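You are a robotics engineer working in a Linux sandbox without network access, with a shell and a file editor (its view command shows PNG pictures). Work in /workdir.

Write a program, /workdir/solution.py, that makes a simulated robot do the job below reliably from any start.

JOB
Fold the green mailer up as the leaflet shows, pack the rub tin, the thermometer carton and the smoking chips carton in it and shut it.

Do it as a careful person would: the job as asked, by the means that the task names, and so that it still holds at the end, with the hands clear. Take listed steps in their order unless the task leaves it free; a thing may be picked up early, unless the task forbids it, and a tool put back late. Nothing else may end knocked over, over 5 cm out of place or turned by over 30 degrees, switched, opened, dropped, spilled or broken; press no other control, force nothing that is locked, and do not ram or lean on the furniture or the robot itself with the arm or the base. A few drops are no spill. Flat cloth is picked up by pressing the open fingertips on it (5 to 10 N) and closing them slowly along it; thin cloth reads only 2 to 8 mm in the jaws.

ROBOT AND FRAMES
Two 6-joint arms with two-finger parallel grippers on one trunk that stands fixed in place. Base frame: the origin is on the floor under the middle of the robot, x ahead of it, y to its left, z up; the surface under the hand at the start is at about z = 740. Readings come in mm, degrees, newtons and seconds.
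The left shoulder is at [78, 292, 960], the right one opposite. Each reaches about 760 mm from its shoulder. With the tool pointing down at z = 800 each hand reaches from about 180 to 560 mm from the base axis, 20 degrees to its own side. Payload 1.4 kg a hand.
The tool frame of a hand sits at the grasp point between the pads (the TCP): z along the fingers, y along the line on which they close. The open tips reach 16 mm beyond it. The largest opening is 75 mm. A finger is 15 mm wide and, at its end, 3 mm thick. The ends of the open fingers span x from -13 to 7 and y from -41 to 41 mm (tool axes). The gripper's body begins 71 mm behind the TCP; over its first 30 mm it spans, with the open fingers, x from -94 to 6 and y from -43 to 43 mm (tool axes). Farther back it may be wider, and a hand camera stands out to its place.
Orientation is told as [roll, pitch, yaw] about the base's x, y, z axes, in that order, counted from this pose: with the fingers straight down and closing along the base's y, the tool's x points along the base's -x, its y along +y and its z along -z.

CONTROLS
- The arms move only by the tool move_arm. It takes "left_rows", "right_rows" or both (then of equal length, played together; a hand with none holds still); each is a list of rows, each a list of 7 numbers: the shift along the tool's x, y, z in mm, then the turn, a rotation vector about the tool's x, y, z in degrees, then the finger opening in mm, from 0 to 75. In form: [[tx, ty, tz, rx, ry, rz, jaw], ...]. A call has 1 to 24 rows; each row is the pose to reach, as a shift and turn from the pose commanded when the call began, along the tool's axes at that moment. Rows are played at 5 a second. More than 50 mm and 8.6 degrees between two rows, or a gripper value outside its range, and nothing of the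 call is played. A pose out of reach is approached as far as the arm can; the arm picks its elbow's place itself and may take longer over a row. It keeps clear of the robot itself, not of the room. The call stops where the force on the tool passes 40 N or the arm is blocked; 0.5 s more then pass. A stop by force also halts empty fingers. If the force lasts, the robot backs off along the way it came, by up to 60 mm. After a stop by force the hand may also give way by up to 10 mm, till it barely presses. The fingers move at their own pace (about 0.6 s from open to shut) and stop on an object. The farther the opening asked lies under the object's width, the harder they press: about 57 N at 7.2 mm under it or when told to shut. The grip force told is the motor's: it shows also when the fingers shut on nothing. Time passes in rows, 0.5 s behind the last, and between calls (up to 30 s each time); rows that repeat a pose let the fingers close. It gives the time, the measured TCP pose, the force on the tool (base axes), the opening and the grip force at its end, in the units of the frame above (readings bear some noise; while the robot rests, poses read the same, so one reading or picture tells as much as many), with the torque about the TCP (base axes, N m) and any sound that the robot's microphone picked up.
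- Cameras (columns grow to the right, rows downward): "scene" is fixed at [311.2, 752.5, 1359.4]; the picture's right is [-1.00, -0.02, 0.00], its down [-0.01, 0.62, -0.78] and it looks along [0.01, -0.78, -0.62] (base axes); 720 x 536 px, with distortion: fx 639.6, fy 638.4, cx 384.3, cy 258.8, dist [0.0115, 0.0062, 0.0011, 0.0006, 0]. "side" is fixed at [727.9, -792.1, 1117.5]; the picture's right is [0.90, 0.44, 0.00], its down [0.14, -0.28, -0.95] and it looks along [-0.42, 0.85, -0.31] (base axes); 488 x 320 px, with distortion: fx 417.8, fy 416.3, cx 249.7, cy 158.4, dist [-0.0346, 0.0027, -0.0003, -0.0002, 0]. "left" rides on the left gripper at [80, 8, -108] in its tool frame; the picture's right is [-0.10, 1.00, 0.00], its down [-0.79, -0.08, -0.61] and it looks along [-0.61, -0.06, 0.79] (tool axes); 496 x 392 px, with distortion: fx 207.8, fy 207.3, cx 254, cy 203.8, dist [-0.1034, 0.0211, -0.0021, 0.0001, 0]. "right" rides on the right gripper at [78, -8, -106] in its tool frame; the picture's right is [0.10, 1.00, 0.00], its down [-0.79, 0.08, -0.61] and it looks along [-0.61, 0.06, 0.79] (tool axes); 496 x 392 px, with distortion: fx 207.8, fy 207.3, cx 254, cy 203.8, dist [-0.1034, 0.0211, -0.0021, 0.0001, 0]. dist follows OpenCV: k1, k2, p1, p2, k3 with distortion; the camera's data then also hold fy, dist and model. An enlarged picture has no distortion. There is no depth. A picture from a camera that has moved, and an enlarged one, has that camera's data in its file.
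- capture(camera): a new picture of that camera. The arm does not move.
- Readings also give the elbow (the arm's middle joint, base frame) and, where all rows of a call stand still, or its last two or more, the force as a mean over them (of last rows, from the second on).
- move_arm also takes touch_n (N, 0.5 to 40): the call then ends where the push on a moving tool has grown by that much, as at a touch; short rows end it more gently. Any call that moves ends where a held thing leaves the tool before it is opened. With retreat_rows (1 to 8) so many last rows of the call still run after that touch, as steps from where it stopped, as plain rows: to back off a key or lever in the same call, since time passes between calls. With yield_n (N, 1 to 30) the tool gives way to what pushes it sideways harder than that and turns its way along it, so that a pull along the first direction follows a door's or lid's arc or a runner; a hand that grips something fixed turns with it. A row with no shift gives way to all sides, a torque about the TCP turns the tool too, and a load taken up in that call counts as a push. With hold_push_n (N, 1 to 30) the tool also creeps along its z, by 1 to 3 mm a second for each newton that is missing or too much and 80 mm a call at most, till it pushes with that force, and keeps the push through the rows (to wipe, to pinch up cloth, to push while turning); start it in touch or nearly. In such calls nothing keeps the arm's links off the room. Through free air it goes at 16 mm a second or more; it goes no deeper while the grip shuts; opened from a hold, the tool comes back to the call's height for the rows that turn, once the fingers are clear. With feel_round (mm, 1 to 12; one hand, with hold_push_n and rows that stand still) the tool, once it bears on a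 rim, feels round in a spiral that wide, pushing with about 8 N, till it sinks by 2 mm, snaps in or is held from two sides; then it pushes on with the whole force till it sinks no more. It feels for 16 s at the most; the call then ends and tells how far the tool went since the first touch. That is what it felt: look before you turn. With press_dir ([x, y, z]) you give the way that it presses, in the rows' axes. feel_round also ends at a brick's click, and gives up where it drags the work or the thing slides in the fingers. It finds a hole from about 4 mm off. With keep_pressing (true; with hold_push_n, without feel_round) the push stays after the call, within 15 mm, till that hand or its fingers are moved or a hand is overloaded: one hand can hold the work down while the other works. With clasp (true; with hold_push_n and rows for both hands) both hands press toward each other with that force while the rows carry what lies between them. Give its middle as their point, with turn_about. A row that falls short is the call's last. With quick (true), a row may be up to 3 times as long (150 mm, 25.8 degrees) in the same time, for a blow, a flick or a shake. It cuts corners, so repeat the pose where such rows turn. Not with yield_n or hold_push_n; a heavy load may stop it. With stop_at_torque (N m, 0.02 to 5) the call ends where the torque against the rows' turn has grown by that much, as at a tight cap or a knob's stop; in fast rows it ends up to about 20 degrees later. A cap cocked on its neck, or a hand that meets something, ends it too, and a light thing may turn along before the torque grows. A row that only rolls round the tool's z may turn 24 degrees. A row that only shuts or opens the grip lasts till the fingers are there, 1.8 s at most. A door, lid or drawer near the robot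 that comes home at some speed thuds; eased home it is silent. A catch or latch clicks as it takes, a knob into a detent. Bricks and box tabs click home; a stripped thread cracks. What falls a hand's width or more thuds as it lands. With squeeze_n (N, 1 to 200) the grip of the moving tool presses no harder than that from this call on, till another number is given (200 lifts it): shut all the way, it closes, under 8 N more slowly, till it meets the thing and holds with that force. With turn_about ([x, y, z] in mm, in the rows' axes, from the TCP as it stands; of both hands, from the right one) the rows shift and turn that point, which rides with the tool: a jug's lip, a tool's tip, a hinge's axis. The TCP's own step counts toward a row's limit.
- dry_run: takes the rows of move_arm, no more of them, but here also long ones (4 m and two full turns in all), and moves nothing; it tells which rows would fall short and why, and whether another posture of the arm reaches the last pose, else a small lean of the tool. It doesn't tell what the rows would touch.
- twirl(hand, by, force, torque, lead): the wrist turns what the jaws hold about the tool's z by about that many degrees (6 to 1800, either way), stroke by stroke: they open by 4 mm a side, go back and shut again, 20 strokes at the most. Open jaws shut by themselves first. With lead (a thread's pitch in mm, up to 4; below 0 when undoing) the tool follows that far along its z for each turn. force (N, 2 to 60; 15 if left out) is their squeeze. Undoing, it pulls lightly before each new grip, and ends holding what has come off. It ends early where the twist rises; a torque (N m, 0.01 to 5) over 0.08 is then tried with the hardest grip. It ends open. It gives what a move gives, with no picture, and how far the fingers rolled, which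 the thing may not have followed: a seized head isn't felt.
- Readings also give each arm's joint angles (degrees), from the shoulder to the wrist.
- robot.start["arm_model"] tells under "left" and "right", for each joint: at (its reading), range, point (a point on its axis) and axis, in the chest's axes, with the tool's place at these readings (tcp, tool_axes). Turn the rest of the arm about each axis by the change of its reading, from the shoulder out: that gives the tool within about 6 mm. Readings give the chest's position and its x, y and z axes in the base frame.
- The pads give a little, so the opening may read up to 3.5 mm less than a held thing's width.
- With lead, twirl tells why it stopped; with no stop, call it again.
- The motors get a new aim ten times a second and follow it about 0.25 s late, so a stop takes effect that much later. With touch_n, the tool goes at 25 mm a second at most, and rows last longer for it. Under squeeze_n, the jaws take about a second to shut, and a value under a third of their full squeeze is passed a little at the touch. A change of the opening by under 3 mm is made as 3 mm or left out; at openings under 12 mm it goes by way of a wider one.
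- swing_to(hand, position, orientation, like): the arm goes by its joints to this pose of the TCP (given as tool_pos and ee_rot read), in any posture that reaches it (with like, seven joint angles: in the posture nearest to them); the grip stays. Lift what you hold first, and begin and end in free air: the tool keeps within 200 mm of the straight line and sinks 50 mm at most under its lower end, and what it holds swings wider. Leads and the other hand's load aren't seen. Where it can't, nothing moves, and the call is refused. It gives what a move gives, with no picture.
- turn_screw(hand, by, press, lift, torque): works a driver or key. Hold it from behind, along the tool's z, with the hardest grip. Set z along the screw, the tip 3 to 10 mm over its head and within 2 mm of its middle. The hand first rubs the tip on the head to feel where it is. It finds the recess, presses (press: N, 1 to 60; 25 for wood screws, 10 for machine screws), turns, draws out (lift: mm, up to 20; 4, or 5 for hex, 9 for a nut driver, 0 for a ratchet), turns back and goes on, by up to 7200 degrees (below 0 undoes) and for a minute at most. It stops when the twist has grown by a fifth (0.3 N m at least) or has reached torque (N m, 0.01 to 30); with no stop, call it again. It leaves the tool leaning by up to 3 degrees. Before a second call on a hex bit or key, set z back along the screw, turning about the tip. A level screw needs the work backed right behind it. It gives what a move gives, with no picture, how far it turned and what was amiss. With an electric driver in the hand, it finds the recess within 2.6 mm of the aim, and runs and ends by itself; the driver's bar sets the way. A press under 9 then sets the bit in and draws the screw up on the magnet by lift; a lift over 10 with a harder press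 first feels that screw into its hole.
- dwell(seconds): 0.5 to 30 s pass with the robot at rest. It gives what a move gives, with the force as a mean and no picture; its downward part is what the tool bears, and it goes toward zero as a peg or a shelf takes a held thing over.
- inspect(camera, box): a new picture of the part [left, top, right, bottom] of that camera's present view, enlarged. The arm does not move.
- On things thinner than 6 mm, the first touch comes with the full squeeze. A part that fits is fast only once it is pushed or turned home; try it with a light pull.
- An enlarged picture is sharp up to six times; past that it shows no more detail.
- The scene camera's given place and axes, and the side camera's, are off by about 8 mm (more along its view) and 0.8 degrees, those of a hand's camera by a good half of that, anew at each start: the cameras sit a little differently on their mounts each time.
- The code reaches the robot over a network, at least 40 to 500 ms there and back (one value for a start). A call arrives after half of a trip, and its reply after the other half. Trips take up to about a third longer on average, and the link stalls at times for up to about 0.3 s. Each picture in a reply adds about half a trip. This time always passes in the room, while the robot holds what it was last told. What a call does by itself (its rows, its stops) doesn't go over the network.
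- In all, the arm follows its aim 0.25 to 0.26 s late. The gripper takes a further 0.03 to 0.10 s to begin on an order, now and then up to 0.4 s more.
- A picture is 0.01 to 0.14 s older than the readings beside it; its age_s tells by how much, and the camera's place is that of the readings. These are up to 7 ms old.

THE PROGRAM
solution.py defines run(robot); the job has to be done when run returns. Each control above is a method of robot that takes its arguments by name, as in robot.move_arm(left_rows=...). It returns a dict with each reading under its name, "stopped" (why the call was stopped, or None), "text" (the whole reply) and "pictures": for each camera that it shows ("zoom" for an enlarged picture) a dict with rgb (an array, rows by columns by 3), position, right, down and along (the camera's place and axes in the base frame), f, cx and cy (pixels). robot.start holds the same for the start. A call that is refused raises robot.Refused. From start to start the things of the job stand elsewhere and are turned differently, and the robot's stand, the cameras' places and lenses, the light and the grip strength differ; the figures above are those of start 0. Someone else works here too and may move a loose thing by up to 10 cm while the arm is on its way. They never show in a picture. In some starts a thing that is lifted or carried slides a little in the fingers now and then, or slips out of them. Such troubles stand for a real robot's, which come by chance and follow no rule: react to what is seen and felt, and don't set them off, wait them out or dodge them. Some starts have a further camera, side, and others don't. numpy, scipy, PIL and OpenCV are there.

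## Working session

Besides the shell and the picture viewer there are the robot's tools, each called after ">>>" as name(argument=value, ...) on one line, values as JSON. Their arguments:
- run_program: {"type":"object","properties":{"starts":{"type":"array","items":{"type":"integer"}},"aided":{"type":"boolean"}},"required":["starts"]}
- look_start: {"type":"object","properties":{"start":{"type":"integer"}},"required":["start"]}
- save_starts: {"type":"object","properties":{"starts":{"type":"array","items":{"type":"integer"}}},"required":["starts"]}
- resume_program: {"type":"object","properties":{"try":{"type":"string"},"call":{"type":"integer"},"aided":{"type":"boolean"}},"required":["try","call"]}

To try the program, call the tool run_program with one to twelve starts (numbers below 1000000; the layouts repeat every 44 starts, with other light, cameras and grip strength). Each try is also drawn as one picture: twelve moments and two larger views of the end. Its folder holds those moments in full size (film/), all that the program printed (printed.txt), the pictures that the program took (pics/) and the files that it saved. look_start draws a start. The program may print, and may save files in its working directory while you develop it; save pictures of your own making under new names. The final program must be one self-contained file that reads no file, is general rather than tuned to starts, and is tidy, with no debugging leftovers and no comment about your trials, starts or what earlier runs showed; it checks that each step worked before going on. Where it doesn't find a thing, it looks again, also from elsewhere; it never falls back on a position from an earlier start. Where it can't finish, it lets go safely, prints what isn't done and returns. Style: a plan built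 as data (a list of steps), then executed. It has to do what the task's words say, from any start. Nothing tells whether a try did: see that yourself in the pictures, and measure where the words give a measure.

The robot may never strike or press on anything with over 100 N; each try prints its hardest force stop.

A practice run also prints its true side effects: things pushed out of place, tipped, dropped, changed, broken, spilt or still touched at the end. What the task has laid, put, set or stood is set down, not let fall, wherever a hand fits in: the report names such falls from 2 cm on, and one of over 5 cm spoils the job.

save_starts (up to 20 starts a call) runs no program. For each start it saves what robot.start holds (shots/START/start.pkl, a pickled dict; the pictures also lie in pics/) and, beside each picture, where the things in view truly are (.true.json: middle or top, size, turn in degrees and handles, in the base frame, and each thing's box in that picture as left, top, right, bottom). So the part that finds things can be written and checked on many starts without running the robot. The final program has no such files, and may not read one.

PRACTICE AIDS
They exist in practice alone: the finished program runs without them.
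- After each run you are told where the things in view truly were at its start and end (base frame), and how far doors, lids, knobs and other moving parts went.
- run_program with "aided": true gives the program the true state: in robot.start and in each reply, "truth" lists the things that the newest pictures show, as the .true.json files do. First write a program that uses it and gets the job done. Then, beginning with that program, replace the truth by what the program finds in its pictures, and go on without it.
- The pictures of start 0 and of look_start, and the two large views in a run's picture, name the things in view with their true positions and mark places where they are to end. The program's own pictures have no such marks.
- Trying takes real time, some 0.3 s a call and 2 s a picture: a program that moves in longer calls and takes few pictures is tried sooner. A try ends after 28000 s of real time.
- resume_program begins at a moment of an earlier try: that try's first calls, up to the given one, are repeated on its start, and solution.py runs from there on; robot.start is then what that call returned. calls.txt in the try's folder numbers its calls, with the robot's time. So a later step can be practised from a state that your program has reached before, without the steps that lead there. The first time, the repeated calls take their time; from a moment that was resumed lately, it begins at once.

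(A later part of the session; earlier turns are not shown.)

```bash
cd /workdir && cat p/g_things.py p/h_plan.py p/z_dev.py
```

```text
# ---------------------------------------------------------------- handling the things

HAND_POINTS = np.array([[x, s * y, z] for s in (-1, 1) for x, y, z in (
    (-95, 60, -60), (-45, 60, -60), (7, 60, -60), (-95, 43, -100), (55, 15, -120), (100, 19, -108),
    (100, 19, -130), (0, 40, 16))])
TABLE_SIDE = 432.0  # things are set down no farther out than this


def patch(xs, ys):
    return np.array([(x, y, 0) for x in np.arange(xs[0], xs[1] + 1, 10.0) for y in np.arange(ys[0], ys[1] + 1, 10.0)])


BLANK_PATCH = np.array([p for p in patch((-240, 240), (-120, 290))
                        if cv2.pointPolygonTest(BLANK.astype(np.float32), p[:2], False) >= 0]
                       + [(x, y, 0) for x, y in BLANK_POINTS[::6]])


def footprint(name, count=7):
    length, width, _ = THINGS[name].size
    return np.array([(x * length / 2, y * width / 2, 0)
                     for x in np.linspace(-1, 1, count) for y in np.linspace(-1, 1, count // 2)])


def gap_to(room, name, places):
    """How far the thing, at each of these places, is from the room (a tree of points on the table)."""
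    points = footprint(name)
    return room.query(np.array([apply(place, points) for place in places]), distance_upper_bound=60)[0].min(1)


def other_things(rig, name):
    return np.vstack([apply(rig.things[other], footprint(other, 21)) if other != name and other not in rig.packed
                      else np.zeros((1, 3)) for other in THINGS])


def room_to_slide(rig):
    return np.vstack([apply(B, BLANK_PATCH) for B in sliding_path(rig, place_for(rig, FLAT_PLACE))])


def room_to_fold(rig):
    """What the blank and the low parts of the hands sweep over while the mailer is folded."""
    first, last = place_for(rig, WORK_PLACE if walls_begun(rig) else FLAT_PLACE), place_for(rig, WORK_PLACE)
    blank = BLANK_PATCH[BLANK_PATCH[:, 1] < 60] if walls_begun(rig) else BLANK_PATCH
    room = [apply(between(first, last, t), blank) for t in np.linspace(0, 1, 6)]
    room += [apply(last, patch((-355, 355), (-15, 115)))]
    return np.vstack(room if walls_begun(rig) else room + [apply(first, patch((50, 240), (0, 310)))])


def fits(rig, hand, way, margin=7):
    """Whether the arm reaches a way, with the hand clear of the robot's shelf and of the standing box."""
    points = apply(way.T, HAND_POINTS)
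    ahead, _, height = apply(rig.box, points).T
    x, y, z = points.T
    at_shelf = (ahead < 175 + margin) & (height < TABLE + 138 + margin)
    at_walls = (np.abs(x) < 110 + margin) & (np.abs(y) < 65 + margin) & (z < 80)
    at_lid = (np.abs(x) < 150 + margin) & (np.abs(y - 60) < 25 + margin) & (z < 250)
    if at_shelf.any() or walls_begun(rig) and (at_walls | at_lid).any():
        return False
    return joint_room(rig.joints_for(hand, way)) > margin


@dataclass
class Grasp:
    """The fingers across a thing's width, tilted along it so that the hand's body rises."""
    hand: str
    tilt: float
    turned_round: bool
    off_centre: float = 0.0  # by how much the thing's middle lies beyond the fingers

    def at(self, rig, place, up=0.0):
        """The way for the thing to be at this place of the base frame, or that far above it."""
        P = place @ pose([0, 0, up], rot("z", 180 * self.turned_round))
        return rig.from_base(placed(apply(P, [-6 - self.off_centre, 0, 6.5]), P[:3, :3] @ leaning(self.tilt, 0, 0), HEEL))

    def fits(self, rig, place, heights=(0, 60)):
        return all(fits(rig, self.hand, self.at(rig, place, up)) for up in heights)


def hand_for(place):
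    return "left" if place[1, 3] > 0 else "right"


def grasp_for(rig, name, place):
    """A way to grip the thing at this place, or None."""
    beside = apply(place, [[0, s * (THINGS[name].size[1] / 2 + 10), 0] for s in (-1, 1)])
    if cKDTree(other_things(rig, name)).query(beside)[0].min() < 12:
        return None
    grasps = (Grasp(hand_for(place), tilt, turned_round) for tilt in (10, 20, 30) for turned_round in (False, True))
    return next((grasp for grasp in grasps if grasp.fits(rig, place, (0, 100))), None)


def come_over(rig, hand, ways, **options):
    """Goes to ways over the table, by a detour if the box or a joint's stop is in the straight way."""
    here, side = rig.now(hand).T, -HANDS[hand]
    axes = here[:3, :3], ways[0].T[:3, :3], leaning(0, 20, 90)
    for detour in [[], *([Way(pose([side * x, y, z], R))] for z in (max(here[2, 3], 110), 170)
                         for x in (265, 320, 220) for y in (-20, -80) for R in axes)]:
        if all(fits(rig, hand, way) for way in detour) and all(
                fits(rig, hand, rig.from_base(Way(T)), 2) for T, _ in rig.rows_for(hand, detour + ways[:1], 25, 10, 0)[1:]):
            rig.go(hand, detour + ways, **options)
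            return
    rig.go(hand, ways, **options)


def look_at_thing(rig, hand, name, floor=TABLE):
    found = find_thing(rig.view(hand), THINGS[name], floor)
    #D log("  near", name[:3], found and round(found[0], 1), found and thing_error(name, found[1]), tell())
    return found and found[1]


def sight(rig, hand, name):
    """Measures a thing's place from close by, and tells whether it was where it was thought to be."""
    before, place = rig.things[name], look_at_thing(rig, hand, name)
    if place is None:
        overlook(rig, [name])
        return False
    turn = wrapped(yaw_of(place) - yaw_of(before), 180)
    rig.things[name] = on_table(*place[:2, 3], yaw_of(before) + turn)
    return apart(before, place)[0] < 12 and abs(turn) < 8


def nudges(rig, name):
    """Pairs of ways that slide a thing under a fingertip to a place where it can be gripped."""
    start, hand = rig.things[name], hand_for(rig.things[name])
    blank = apply(rig.box, BLANK_PATCH[np.abs(BLANK_PATCH).max(1) < 110] if walls_begun(rig) else BLANK_PATCH)
    outward = from_shoulder(hand, start[:3, 3])[1]
    leans = [(outward, tilt, 0) for tilt in (0, 20, 38)] + [(180, tilt, 0) for tilt in (20, 30)]
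    for room in (cKDTree(np.vstack([blank, other_things(rig, name)])), cKDTree(blank)):
        for distance, heading in product(range(55, 200, 30), range(0, 360, 20)):
            path = [shifted(start, np.r_[cs(heading), 0] * d) for d in np.linspace(0, distance, 9)]
            gaps, (x, y, _) = gap_to(room, name, path), path[-1][:3, 3]
            if (gaps.min() < min(gaps[0], 12) or x < rig.free_from or abs(y) > max(400, abs(start[1, 3]) - 20)
                    or not all(grasp_for(rig, name, place) for place in path[-2:])):
                continue
            for lean in leans:
                ways = [rig.from_base(placed(apply(place, [0, 0, THINGS[name].size[2] + 1.5]), aimed(*lean)))
                        for place in (start, path[-1])]
                if all(fits(rig, hand, way.moved(0, 0, up)) for way in ways for up in (0, 110)):
                    yield ways, path[-1]


def nudge(rig, name):
    hand = hand_for(rig.things[name])
    ways, end = next(nudges(rig, name), (None, None))
    if ways is None:
        raise Trouble(f"no hand gets at the {name}")
    come_over(rig, hand, [ways[0].moved(0, 0, 110), ways[0].moved(0, 0, 60)], jaw=75, hold=3)
    before = rig.things[name]
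    if not sight(rig, hand, name):
        return
    ways = [way.moved(*(rig.things[name][:3, 3] - before[:3, 3]) @ rig.box[:3, :3]) for way in ways]
    rig.go(hand, rig.goal[hand], jaw=0, squeeze_n=20)
    count = int(apart(ways[0].T, ways[1].T)[0] / 14) + 2
    drag(rig, 5, **{hand: [Way(between(ways[0].T, ways[1].T, t)) for t in np.linspace(0, 1, count)]})
    lift(rig, hand, up=60)
    rig.go(hand, rig.goal[hand], jaw=75, hold=3)
    rig.things[name] = end
    sight(rig, hand, name)


def check_hold(rig, hand, name):
    if abs(rig.width(hand) + 1 - THINGS[name].size[1]) > 4.5:
        raise Trouble(f"the {name} is not in the fingers")


def as_held(rig, name, grasp):
    """The grasp as the hand's camera sees it: the thing may be anywhere along its length in the fingers."""
    check_hold(rig, grasp.hand, name)
    view, place = rig.view(grasp.hand), on_table(400, 0, 0)
    view.T = rig.box @ Grasp(grasp.hand, grasp.tilt, False).at(rig, place, 1).T @ rig.mount[grasp.hand]
    found = find_thing(view, THINGS[name])
    #D log("  held", found and ints([found[0], *(found[1] - place)[:2, 3]]), grasp.tilt, tell())
    return grasp if found is None else replace(grasp, off_centre=found[1][0, 3] - place[0, 3])


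def take(rig, name):
    """Grips a thing where it lies and lifts it."""
    for _ in range(7):
        grasp = grasp_for(rig, name, rig.things[name])
        if grasp is None:
            nudge(rig, name)
            continue
        hand = grasp.hand
        come_over(rig, hand, [grasp.at(rig, rig.things[name], up) for up in (100, 50)], jaw=75, hold=3)
        if sight(rig, hand, name):
            break
    else:
        raise Trouble(f"the {name} does not keep its place")
    place, width = rig.things[name], THINGS[name].size[1]
    rig.go(hand, grasp.at(rig, place, 18), jaw=min(75, width + 20))
    rig.exactly(hand, grasp.at(rig, place, 1))
    rig.go(hand, rig.goal[hand], jaw=width - 10, squeeze_n=12, hold=6)
    #D trace(rig, "gripped", hand)
    check_hold(rig, hand, name)
    rig.go(hand, [grasp.at(rig, place, 10), grasp.at(rig, place, 40)], step=15, hold=1, carrying=True)
    return as_held(rig, name, grasp)


def set_down(rig, hand, name, way, up):
    """Lowers a held thing onto its place, lets it go and rises."""
    rig.go(hand, way.moved(0, 0, 8), step=15, carrying=True)
    check_hold(rig, hand, name)
    rig.go(hand, way.pressing(2), step=4, hold=2, carrying=True)
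    #D trace(rig, "down", hand)
    rig.go(hand, way.pressing(1), jaw=THINGS[name].size[1] + 7, hold=3)
    rig.go(hand, [way.moved(0, 0, 20), way.moved(0, 0, up)], step=20)


def place_aside(rig, name, grasp, rooms):
    """The best place on the table for a held thing: clear of the first room, and if it can be, of the others."""
    places = [on_table(x, HANDS[grasp.hand] * y, yaw) for x, y, yaw in product(
        np.arange(rig.free_from, rig.free_to - 60, 12), range(405, 120, -12), range(0, 180, 45))]
    places = [place for place in places if np.abs(apply(place, footprint(name))[:, 1]).max() <= TABLE_SIDE + 2]
    apart_from_things = gap_to(cKDTree(other_things(rig, name)), name, places)
    gaps = [gap_to(cKDTree(room), name, places) for room in rooms]
    off_best_reach = np.abs([from_shoulder(grasp.hand, place[:3, 3])[0] - 350 for place in places])
    merit = (100 * np.minimum(apart_from_things, 24) + 20 * np.minimum(gaps[0], 18) + 5 * np.minimum(np.min(gaps, 0), 18)
             + np.minimum(np.min(gaps, 0), 30) - off_best_reach / 20)
    for index in np.argsort(-merit):
        for place in (places[index], places[index] @ pose([0, 0, 0], rot("z", 180))):
            if grasp.fits(rig, place, (0, 100)):
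                return place
    return rig.things[name]


def clear_away(rig, *rooms):
    """Sets aside the things that lie in the first of these rooms, which the next steps need."""
    rooms = [room(rig) for room in rooms]
    needed = cKDTree(rooms[0])
    for _ in range(6):
        overlook(rig, list(THINGS))
        gaps = {name: gap_to(needed, name, [place])[0] for name, place in rig.things.items()}
        in_way = [name for name in THINGS if gaps[name] < 10]
        if not in_way:
            return
        name = min(in_way, key=lambda n: grasp_for(rig, n, rig.things[n]) is None)
        grasp = take(rig, name)
        place = place_aside(rig, name, grasp, rooms)
        come_over(rig, grasp.hand, [grasp.at(rig, place, 40)], step=25, turn=6, carrying=True)
        set_down(rig, grasp.hand, name, grasp.at(rig, place), 60)
        rig.things[name] = place
    if min(gaps.values()) < 5:
        raise Trouble("there is no room for the things beside the mailer")


def lies_in_box(rig, name, floor, first):
    """Looks into the box from above: whether the thing lies level in it at this height."""
    above = placed([0, -20, 115], leaning(-5, 6, 180), HEEL)
    for hand in (first, OTHER[first]):
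        rig.as_right(hand, [above, above.opened(75)], hold=3)
        place = look_at_thing(rig, hand, name, TABLE + floor)
        park(rig, hand)
        if place is not None and (np.abs(apply(inv(rig.box) @ place, footprint(name))[:, :2]) < [88, 52]).all():
            return True
    return False


def pack(rig, name):
    """Lays a thing in the box, on those that are there."""
    floor = 3 + sum(THINGS[below].size[2] for below in rig.packed)
    look_at_lid(rig)
    if rig.carried != name or not lies_in_box(rig, name, floor, "right"):
        centre_box(rig)
        if rig.carried == name:
            overlook(rig, [name])
            park(rig, *HANDS)
        rig.carried = name
        grasp = take(rig, name)
        hand, side = grasp.hand, -HANDS[grasp.hand]

        def over(x, y, z):
            R = rot("x", 3) @ rot("z", 180 * ((hand == "right") != grasp.turned_round))
            return grasp.at(rig, rig.box @ pose([side * x, y, z], R))

        rig.go(hand, rig.goal[hand].moved(0, 0, 55), step=25, carrying=True)
        come_over(rig, hand, [over(170, -30, 95), over(130, -25, 95)], step=25, turn=6, hold=3, carrying=True)
        grasp = as_held(rig, name, grasp)
        rig.look(*HANDS, slack=(10, 3), back=2, lid=3)
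        rig.go(hand, over(0, -12, 92), step=25, carrying=True)
        rig.exactly(hand, over(0, 2, 80), axes=(1, 1, 0))
        correction = rig.goal[hand].T[:3, 3] - over(0, 2, 80).T[:3, 3]
        set_down(rig, hand, name, over(0, 2, floor).moved(*correction), 85 - floor)
        if not lies_in_box(rig, name, floor, hand):
            raise Trouble(f"the {name} does not lie in the box")
    rig.packed.append(name)


def stand_back(rig):
    raise_hands(rig, *HANDS)


# ---------------------------------------------------------------- the plan

@dataclass
class Step:
    """A part of the job. It checks its own work, and raises Trouble if that is not right."""
    name: str
    action: Callable
    arguments: tuple = ()
    tries: int = 3


PLAN = [
    Step("find the mailer", find_blank),
    Step("calibrate the arms", calibrate),
    Step("find the things", survey),
    Step("clear the blank's way", clear_away, (room_to_slide, room_to_fold)),
    Step("bring the blank before the robot", slide, (FLAT_PLACE,)),
    Step("clear the room for folding", clear_away, (room_to_fold,)),
    Step("start the back wall", start_back_wall),
    Step("slide the blank on", slide, (BACK_PLACE,)),
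    Step("stand the back wall up", set_wall, ("back", overbend_back, 86)),
    Step("bend the lid's wings back", spread_wings),
    Step("slide the blank to the working place", slide, (FRONT_PLACE,)),
    Step("start the front wall", start_front_wall),
    Step("stand the front wall up", set_wall, ("front", overbend_front, 89.5)),
    Step("fold the right ears in", fold_ears, ("right",)),
    Step("fold the left ears in", fold_ears, ("left",)),
    Step("roll the right side over", roll_side, ("right",)),
    Step("roll the left side over", roll_side, ("left",)),
    Step("straighten the back wall", straighten_back),
    *(Step(f"pack the {name}", pack, (name,), tries=4) for name in THINGS),
    Step("bend the lid's flap", bend_tuck),
    Step("start the lid's wings", start_wings),
    Step("fold the lid's wings", finish_wings),
    Step("shut the lid", shut_lid),
    Step("take the hands away", stand_back),
]


def carry_out(rig, step):
    """Tries a step until it has worked; returns the last trouble if it never did."""
    trouble = None
    for _ in range(step.tries):
        try:
            #D begin(rig, step)
            step.action(rig, *step.arguments)
            return None
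        except (Trouble, rig.robot.Refused) as error:
            trouble = error
            #D log("  TROUBLE", str(error)[:200], tell(rig))
            let_go(rig)
    return trouble


def run(robot):
    rig = Rig(robot)
    for number, step in enumerate(PLAN):
        trouble = carry_out(rig, step)
        if trouble is not None:
            print(f"Could not {step.name}: {trouble}.")
            print("Not done: " + "; ".join(left.name for left in PLAN[number:]) + ".")
            return
    print("The mailer is folded, packed and shut.")


# ================= development only
import pickle, base64, re, time, traceback
np.set_printoptions(precision=1, suppress=True, linewidth=250)
LOG = open('log.txt', 'a'); TRUTH = {}; SHOWN = {}
def log(*a): print(re.sub(r'\[ +', '[', re.sub(r'(?<=\S)  +', ' ', ' '.join(map(str, a)))), file=LOG, flush=True)
SHORT = {'front': 'fw', 'back': 'bw', 'lid': 'l', 'tuck': 'tf'}
for _s in HANDS: SHORT.update({f'{_s}_{a}': _s[0] + b for a, b in dict(front_ear='fe', back_ear='be', wing='lw', outer='ow', ridge='wt', inner='iw').items()})
class Spy:
    def __init__(s, robot): s.r = robot; s.start = robot.start; s.Refused = robot.Refused; s.t = 0; s.note(robot.start)
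    def note(s, r):
        th = r.get('truth', []); th = th['things'] if isinstance(th, dict) else th; s.t = r.get('time', s.t)
        for t in th:
            if 'now' in t: TRUTH[''.join(w[0] for w in t['name'].split()[2:])] = t['now']
            else: TRUTH[t['name']] = t
        for l in r.get('text', '').split('\n'):
            if any(t in l for t in ('click', 'thud', 'sound', 'heard')): log('   >>', l[:100])
        return r
    def __getattr__(s, n): return lambda **k: s.note(getattr(s.r, n)(**k))
def tell(rig=None, every=False):
    A = {n: v for n, v in TRUTH.items() if not isinstance(v, dict)}; m = TRUTH.get('green mailer')
    if m: A = dict(x=m['centre'][0], y=m['centre'][1], yaw=m['yaw'], tilt=m['tilt'], **A)
    o = [n for n in A if abs(A[n] - (0 if every else SHOWN.get(n, 0))) > 1.5]; SHOWN.update({n: A[n] for n in o})
    for n in THINGS:
        t = TRUTH.get(n)
        if t:
            v = [*map(int, t['centre']), int(t['yaw']), int(t['tilt'])]
            if np.abs(np.subtract(v, SHOWN.get(n, 0))).max() > 2.5: SHOWN[n] = v; A[n[:3]] = v; o.append(n[:3])
    return '{' + ' '.join(f'{n}={A[n]:.0f}' if np.ndim(A[n]) == 0 else f'{n}={",".join(map(str, A[n]))}' for n in o) + '}'
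def ints(v): return ','.join(str(int(round(x))) for x in v)
def trace(rig, label, *hands):
    o = ''
    for h in hands:
        w = rig.goal[h]; p = apply(rig.now(h).T, w.at); F = np.array(rig.reply.get(h + '_mean force', rig.reply[h + '_wrist_force'])) @ rig.box[:3, :3]
        o += f" {h[0]} {ints(p)} e {ints(p - apply(w.T, w.at))} F {ints(F)} w{rig.width(h):.0f}"
    log('  ' + label + o, tell())
def seen(rig, cameras, views, fit, free):
    m = TRUTH.get('green mailer'); e = ''
    if m: e = ints([*(fit.box[:2, 3] - m['centre'][:2]), wrapped(yaw_of(fit.box) - m['yaw'])])
    A = ' '.join(f"{SHORT[n]}={fit.angles[n]:.0f}" + (f"!{TRUTH[SHORT[n]]:.0f}" if abs(TRUTH.get(SHORT[n], fit.angles[n]) - fit.angles[n]) > 3.5 else '') for n in free)
    D = ' '.join(ints(apply(D, v.pivot) - v.pivot) for D, v in zip(fit.camera_moves, views))
    log('  look', ''.join(c[0] for c in cameras) if not isinstance(cameras, str) else cameras, f"{fit.matched}/{fit.missed} e {e} d {D} {A}", tell())
def thing_error(n, P): return ints([*(P[:2, 3] - TRUTH[n]['centre'][:2]), wrapped(yaw_of(P) - TRUTH[n]['yaw'], 180)]) if n in TRUTH else ints(P[:2, 3])
def seen_things(rig, names): log('  things', *[f"{n[:3]} {thing_error(n, rig.things[n])}" for n in names], tell())
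def begin(rig, step):
    k = PLAN.index(step); st = {n: v for n, v in rig.__dict__.items() if n not in ('robot', 'reply', 'goal')}
    st['goal'] = {h: dict(w.__dict__) for h, w in rig.goal.items()}; st['step'] = k
    import os
    name = f'step{k}'
    while os.path.exists(name + '.pkl'): name += 'r'
    pickle.dump(st, open(name + '.pkl', 'wb')); log(f'## {name[4:]} {step.name} t={rig.robot.t}', tell())
STATE = None; UNTIL = 99
def run(robot):
    rig = Rig.__new__(Rig); spy = Spy(robot); first = 0
    if STATE:
        st = pickle.loads(base64.b64decode(STATE)); first = st.pop('step'); rig.__dict__.update(st); rig.goal = {h: Way(**w) for h, w in st['goal'].items()}; rig.robot = spy; rig.reply = robot.start
    else: rig.__init__(spy)
    try:
        for step in PLAN[first:UNTIL + 1]:
            if carry_out(rig, step) is not None: log('FAILED', step.name, tell(every=True)); return
        if UNTIL + 1 < len(PLAN): begin(rig, PLAN[UNTIL + 1])
        log('END', spy.t, tell(every=True))
    except Exception: log('CRASH', traceback.format_exc()[-900:])
```

```bash
cd /workdir && cat p/g_lid.py p/b_model.py
```

```text
# ---------------------------------------------------------------- the lid

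def look_at_lid(rig, guesses=({},), **free):
    park(rig, *HANDS)
    rig.look(*HANDS, *rig.fixed, guesses=guesses, slack=(12, 4), **{"back": 2, "lid": 4, "tuck": 4, **free})


def bend_tuck(rig):
    """Gives the lid's front flap a first bend. Bent more, it would no longer hold the lid shut."""
    look_at_lid(rig, ({}, {"tuck": 36}), tuck=8)
    if rig.angles["tuck"] > 24:
        return
    centre_box(rig)
    angles = dict(rig.angles)

    def at(tuck, newtons=0.0, back_off=0.0):
        back, lid = keyed(tuck, [(0, angles["back"], angles["lid"]), (60, 86, -2)])
        way = on_flap({"back": back, "lid": lid, "tuck": tuck}, "tuck", 48, 262.2, 24).moved(back_off, 0, 0)
        return replace(way, force=newtons * np.array([0, 0.35, -1]))

    start = angles["tuck"]
    rig.as_right("left", [at(start, back_off=55), at(start)], jaw=40, hold=1)
    rig.as_right("left", at(start), jaw=0, squeeze_n=25, hold=3)
    rig.as_right("left", [at(a, np.interp(a, [0, 15], [2, 5])) for a in np.linspace(start, 82, 12)], hold=1)
    #D trace(rig, "bent", "left")
    rig.as_right("left", [at(a, np.interp(a, [42, 82], [0, 5])) for a in np.linspace(82, 42, 7)])
    rig.as_right("left", at(42), jaw=40, hold=2)
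    rig.as_right("left", at(42, back_off=55))
    rig.angles["tuck"] = 38
    look_at_lid(rig, ({}, {"tuck": 10}), tuck=8)
    if rig.angles["tuck"] < 24:
        raise Trouble("the lid's flap did not take the bend")


WINGS = [f"{hand}_wing" for hand in HANDS]


def astride_wing(angles, wing, push=0.0, gap=0.0):
    """One finger on the wing's outer face; the other comes up behind the lid as the wing folds over."""
    point, normal = on_panel({**angles, "right_wing": wing}, "right_wing", 125, 168)
    point = point - (1.5 + gap) * normal
    lid = frames(angles)["lid"]
    height = apply(inv(lid), point)[2]
    jaw = np.clip(height + np.interp(wing, [90, 120, 170], [12, 3, -2]), 7, 58) if wing >= 90 else 56
    R = lid[:3, :3] @ rot("x", -90) @ aimed(180, 78, 180)
    way = placed(point, R, np.array([0.5, -np.sign(R[1, 1]) * (jaw / 2 + 1.6), 17]))
    return replace(way, force=np.array([-push, 0, -0.3 * push]), jaw=jaw)


def twist_wings(rig, peak, rest, slant):
    """Grips both of the lid's wings, so that the box stays where it is, bends them to peak and follows them back."""
    angles = dict(rig.angles)

    def at(share, end=peak, back_off=0.0):
        """Each hand, this share of the way from its wing's present angle to the end."""
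        shapes = [{**angles, "right_wing": max(-2, angles[wing]) * (1 - share) + end * share} for wing in WINGS]
        return {hand: for_hand(hand, on_flap(shape, "right_wing", 122, 176, slant, back_off))
                for hand, shape in zip(HANDS, shapes)}

    def through(ways, newtons):
        rig.move(**{hand: [way[hand].pressing(newtons) for way in ways] for hand in HANDS}, hold=1)

    rig.move(**at(0, back_off=60), jaw=40)
    rig.move(**at(0), hold=1)
    rig.move(**at(0), jaw=0, squeeze_n=20, hold=3)
    through([at(share) for share in np.linspace(0, 1, 14)], 1)
    #D trace(rig, "bent", *HANDS)
    through([at(1, end) for end in np.linspace(peak, rest, 7)], 0)
    rig.move(**at(1, rest), jaw=30, hold=2)
    rig.move(**at(1, rest, 50))
    rig.angles.update(dict.fromkeys(WINGS, rest))
    look_at_lid(rig, ({}, *({wing: angles[wing]} for wing in WINGS)), back=4, **dict.fromkeys(WINGS, 8))


def spread_wings(rig):
    """Bends the wings a little backward, out of the way of the sides that are to swing up past them."""
    look_at_lid(rig, back=4, **dict.fromkeys(WINGS, 6))
    twist_wings(rig, -26, -6, 45)
    if max(rig.angles[wing] for wing in WINGS) > 3:
        raise Trouble("a wing stays in the way of the sides")


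def start_wings(rig):
    look_at_lid(rig, ({}, dict.fromkeys(WINGS, 45)), **dict.fromkeys(WINGS, 8))
    if min(rig.angles[wing] for wing in WINGS) < 28:
        centre_box(rig)
        twist_wings(rig, 94, 46, 22)
    if min(rig.angles[wing] for wing in WINGS) < 28:
        raise Trouble("a wing did not take the bend")


def finish_wings(rig):
    """Squeezes both wings over onto the lid; they spring back to a right angle."""
    for seconds in (3, 15, 30, None):
        look_at_lid(rig, ({}, dict.fromkeys(WINGS, 45), dict.fromkeys(WINGS, 85)), **dict.fromkeys(WINGS, 8))
        start = min(rig.angles[wing] for wing in WINGS)
        if start > 82:
            return
        if seconds is None:
            raise Trouble("the wings do not stay in")
        centre_box(rig)
        rig.both(astride_wing(rig.angles, start).moved(45, 0, 14), hold=3)
        rig.look(*HANDS, lid=4, **dict.fromkeys(WINGS, 6))
        angles = dict(rig.angles)
        rig.both(astride_wing(angles, start, gap=6), squeeze_n=15, hold=1)
        for first, last in ((start, 90), (90, 130), (130, 165)):
            rig.both([astride_wing(angles, a, np.interp(a, [46, 90, 130, 150, 170], [0, 2.8, 3.5, 3, 0]))
                      for a in np.linspace(first, last, 6)], step=10, hold=2)
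        rig.wait(seconds)
        #D trace(rig, "wings", *HANDS)
        rig.both([astride_wing(angles, a) for a in np.linspace(160, 90, 6)]
                 + [astride_wing(angles, 90).moved(70, 0, 21)], step=15)
        rig.angles.update(dict.fromkeys(WINGS, 88))


def on_tuck(angles, lid, tuck, lean, jaw):
    """The front finger on the flap's outer face, with the rear finger behind the lid."""
    point = on_panel({**angles, "lid": lid, "tuck": tuck}, "tuck", 0, 269.2)[0]
    R = leaning(-35, lean, 180)
    side = -np.sign(R[1, 1]) * (jaw / 2 + np.interp(lid + tuck, [70, 130], [2, 0]))
    return placed(point, R, np.array([5, side, 17.5])).opened(jaw)


def over_corner(angles, lid, depth, jaw):
    """The rear finger flat on the lid, this far from the flap's crease; the front finger holds the flap in."""
    point = on_panel({**angles, "lid": lid}, "lid", 0, 222.2 - depth)[0]
    R = leaning(-35, lid, 180)
    return placed(point, R, np.array([5, np.sign(R[1, 1]) * (jaw / 2 + 0.3), 17.5])).opened(jaw)


def on_lid(angles, lid):
    """A fingertip of the left hand on the lid."""
    point = on_panel({**angles, "lid": lid}, "lid", -48, 192.2)[0]
    return placed(point + 2.5 * UP, leaning(25, 10, 0), TIP + 1.5 * UP)


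def take_lid(rig):
    """Wedges the lid's corner between the right fingers, the flap bent in. Gives the depth of the grip."""
    angles = dict(rig.angles)
    lid, tuck = angles["lid"], angles["tuck"]
    near = on_tuck(angles, lid, tuck - 12, 16, 72)
    rig.go("right", [near.moved(110, 0, 35), near.moved(0, 3, 25), near], squeeze_n=15, hold=1)
    # stage: lid, flap, the hand's lean, push, its direction, opening
    keys = [(0, lid, tuck, 16, 0, -30, 72), (1, lid + 4, tuck + 15, 14, 2, -22, 72),
            (2, lid + 6, max(80, tuck + 20), 10, 3, -4, 68), (3, lid + 6, 104, 6, 3, 2, 60)]
    ways = []
    for stage in np.linspace(0, 3, 10):
        lid_now, tuck_now, lean, push, direction, jaw = keyed(stage, keys)
        c, s = cs(direction)
        ways.append(replace(on_tuck(angles, lid_now, tuck_now, lean, jaw), force=push * np.array([0, s, -c])))
    rig.go("right", ways, step=10, hold=2)
    #D trace(rig, "push", "right")
    depth = 16.5
    rig.go("right", over_corner(angles, lid + 7, depth - 4, 52).pressing(3), step=5)
    for _ in range(4):
        way = over_corner(angles, lid + 7, depth, 45).pressing(3)
        rig.go("right", way, step=4, hold=2)
        _, y, z = apply(rig.now("right").T, way.at)
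        lack = 22.5 - (99.7 - np.hypot(y - 51.5, z - 72.5))
        if abs(lack) < 1.5:
            break
        depth += np.clip(lack, -6, 6)
    rig.go("right", over_corner(angles, lid + 7, depth, 41).pressing(3), hold=2)
    #D trace(rig, f"wedge {depth:.0f}", "right")
    rig.angles.update(lid=lid + 7, tuck=120)
    return depth


def shut_lid(rig):
    """Turns the lid down with its flap held in, and presses it home with the other hand."""
    look_at_lid(rig, tuck=8, **dict.fromkeys(WINGS, 5))
    centre_box(rig)
    depth = take_lid(rig)
    rig.look("left", *rig.fixed, lid=5, tuck=8)
    for first, last in ((rig.angles["lid"], 33), (33, 55)):
        rig.go("right", [over_corner(rig.angles, a, depth, 41).pressing(np.interp(a, [10, 25], [3, 4]))
                         for a in np.linspace(first, last, 6)], step=8, hold=2)
        #D trace(rig, f"turn {last}", "right")
    rig.angles["lid"] = 60
    rig.look("left", *rig.fixed, slack=(10, 3), lid=6, tuck=8)
    angles, lid = dict(rig.angles), rig.angles["lid"]
    rig.go("left", [on_lid(angles, lid).moved(0, 0, 45), on_lid(angles, lid).moved(0, 0, 6)], jaw=0, hold=1)
    rig.go("left", on_lid(angles, max(lid, 61)).pressing(4), step=4, hold=2)
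    #D trace(rig, "second", "left")
    off = -2 * frames(angles)["lid"][:3, 2]
    rig.go("right", [over_corner(angles, lid, d, jaw).moved(*off) for d, jaw in ((14, 44), (4, 46), (-12, 46))],
           step=8, hold=1)
    #D trace(rig, "let go", "left")
    rig.go("right", over_corner(angles, lid, -12, 50).moved(60, -30, 50))
    park(rig, "right")
    for angle, newtons in ((75, 4), (86, 5), (90, 10)):
        rig.go("left", on_lid(angles, angle).pressing(newtons), step=6, hold=1)
    #D trace(rig, "pressed", "left")
    rig.wait(25)
    lift(rig, "left", up=90)
    rig.angles.update(lid=90, tuck=90)
    look_at_lid(rig, ({}, {"lid": 75}, {"lid": 55, "tuck": 70}), lid=8)
    if rig.angles["lid"] < 85:
        raise Trouble("the lid does not stay shut")


# ---------------------------------------------------------------- the mailer and the things

def mirrored_outline(points):
    return [(-x, y) for x, y in points[::-1]]


def both_halves(points):
    return points + mirrored_outline(points)


@dataclass
class Panel:
    parent: Optional[str]
    hinge: tuple  # a point on the crease, in the flat blank
    outward: tuple  # the way from the crease into the panel
    outline: list


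def make_panels():
    tuck = [(77.7, 222.2), (77.2, 268.4), (75.7, 276), (71.4, 282.7), (65, 287), (57.3, 288.6)]
    panels = {
        "bottom": Panel(None, (), (), both_halves([(93.2, -51.5), (93.2, 51.5)])),
        "front": Panel("bottom", (0, -51.5), (0, -1), both_halves([(90, -123), (90, -51.5)])),
        "back": Panel("bottom", (0, 51.5), (0, 1), both_halves([(90, 51.5), (90, 122.5)])),
        "lid": Panel("back", (0, 122.5), (0, 1), both_halves([(82, 122.5), (82, 222.2)])),
        "tuck": Panel("lid", (0, 222.2), (0, 1), both_halves(tuck)),
    }
    ear = [(90, 55.1), (133.8, 55.1), (137.5, 59), (137.5, 105.5), (112.6, 119.6), (90, 121.3)]
    wing = [(82, 125.2), (96.7, 128.4), (110.4, 134.8), (127.8, 148.7), (144.2, 168.8),
            (144.2, 194.8), (82, 217.3)]
    for side, s in (("right", 1), ("left", -1)):
        for name, parent, outline in (
                ("front_ear", "front", [(x, -y) for x, y in ear[::-1]]),
                ("back_ear", "back", ear),
                ("wing", "lid", wing),
                ("outer", "bottom", [(93.2, -53), (164.3, -53), (164.3, 53), (93.2, 53)]),
                ("ridge", side + "_outer", [(164.3, -49.2), (171.2, -49), (171.2, 49), (164.3, 49.2)]),
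                ("inner", side + "_ridge", [(171.2, -49), (240.5, -45.9), (240.5, 45.9), (171.2, 49)])):
            panels[f"{side}_{name}"] = Panel(parent, (s * outline[0][0], 0), (s, 0),
                                             outline if s > 0 else mirrored_outline(outline))
    return panels


PANELS = make_panels()
BLANK = np.array(both_halves([
    (0.1, -112.6), (4, -113.4), (7.4, -115.6), (9.7, -119), (10.5, -123), (91, -123), (91, -121.3),
    (112.6, -119.6), (137.5, -105.5), (137.5, -59), (133.8, -55.1), (133.8, -53), (165.4, -53),
    (165.4, -49.2), (240.5, -45.9), (240.5, 45.9), (165.4, 49.2), (165.4, 53), (133.8, 53),
    (133.8, 55.1), (137.5, 59), (137.5, 105.5), (112.6, 119.6), (91, 121.3), (91, 123.7),
    (82.8, 123.7), (82.8, 125.4), (96.7, 128.4), (110.4, 134.8), (127.8, 148.7), (144.2, 168.8),
    (144.2, 194.8), (83, 217), (83, 223.7), (77.8, 223.7), (77.2, 268.4), (75.7, 276),
    (71.4, 282.7), (65, 287), (57.3, 288.6)]))
BLANK_RIM = np.c_[BLANK, np.zeros(len(BLANK))]
BLANK_MIDDLE = np.array([0, 48.0, 0])  # of the smallest circle round the blank


def frames(angles):
    """For each panel, the motion that takes it from the flat blank to its folded place."""
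    out = {}
    for name, panel in PANELS.items():
        if panel.parent is None:
            out[name] = np.eye(4)
        else:
            fold = rot((panel.outward[1], -panel.outward[0], 0), angles.get(name, 0))
            out[name] = out[panel.parent] @ turned(fold, np.r_[panel.hinge, 1.5])
    return out


def on_panel(angles, name, x, y, z=0.0):
    """Where a point of the flat blank is at these angles, and its panel's inward normal."""
    F = frames(angles)[name]
    return apply(F, [x, y, z]), F[:3, 2]


def along_outline(outline, step):
    """Evenly spread points of an outline, with their outward normals."""
    points, normals = [], []
    for a, b in zip(outline, np.roll(outline, -1, 0)):
        length = np.linalg.norm(b - a)
        count = max(1, round(length / step))
        points += [a + (b - a) * (i + 0.5) / count for i in range(count)]
        normals += [np.array([b[1] - a[1], a[0] - b[0]]) / length] * count
    return np.array(points), np.array(normals)


@dataclass
class Thing:
    size: tuple
    hue: float
    hue_spread: float

    def corners(self):
        """Of the thing in its own frame, which lies under its middle with x along it."""
        length, width, height = self.size
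        return np.array([[x * length / 2, y * width / 2, z * height]
                         for z in (0, 1) for x, y in ((-1, -1), (1, -1), (1, 1), (-1, 1))])


# In the order of packing: the narrowest goes lowest, where the fingers have least room.
THINGS = {
    "thermometer carton": Thing((125, 42, 16), hue=215, hue_spread=22),
    "smoking chips carton": Thing((105, 54, 16), hue=45, hue_spread=12),
    "rub tin": Thing((95, 56, 16), hue=2, hue_spread=13),
}
```

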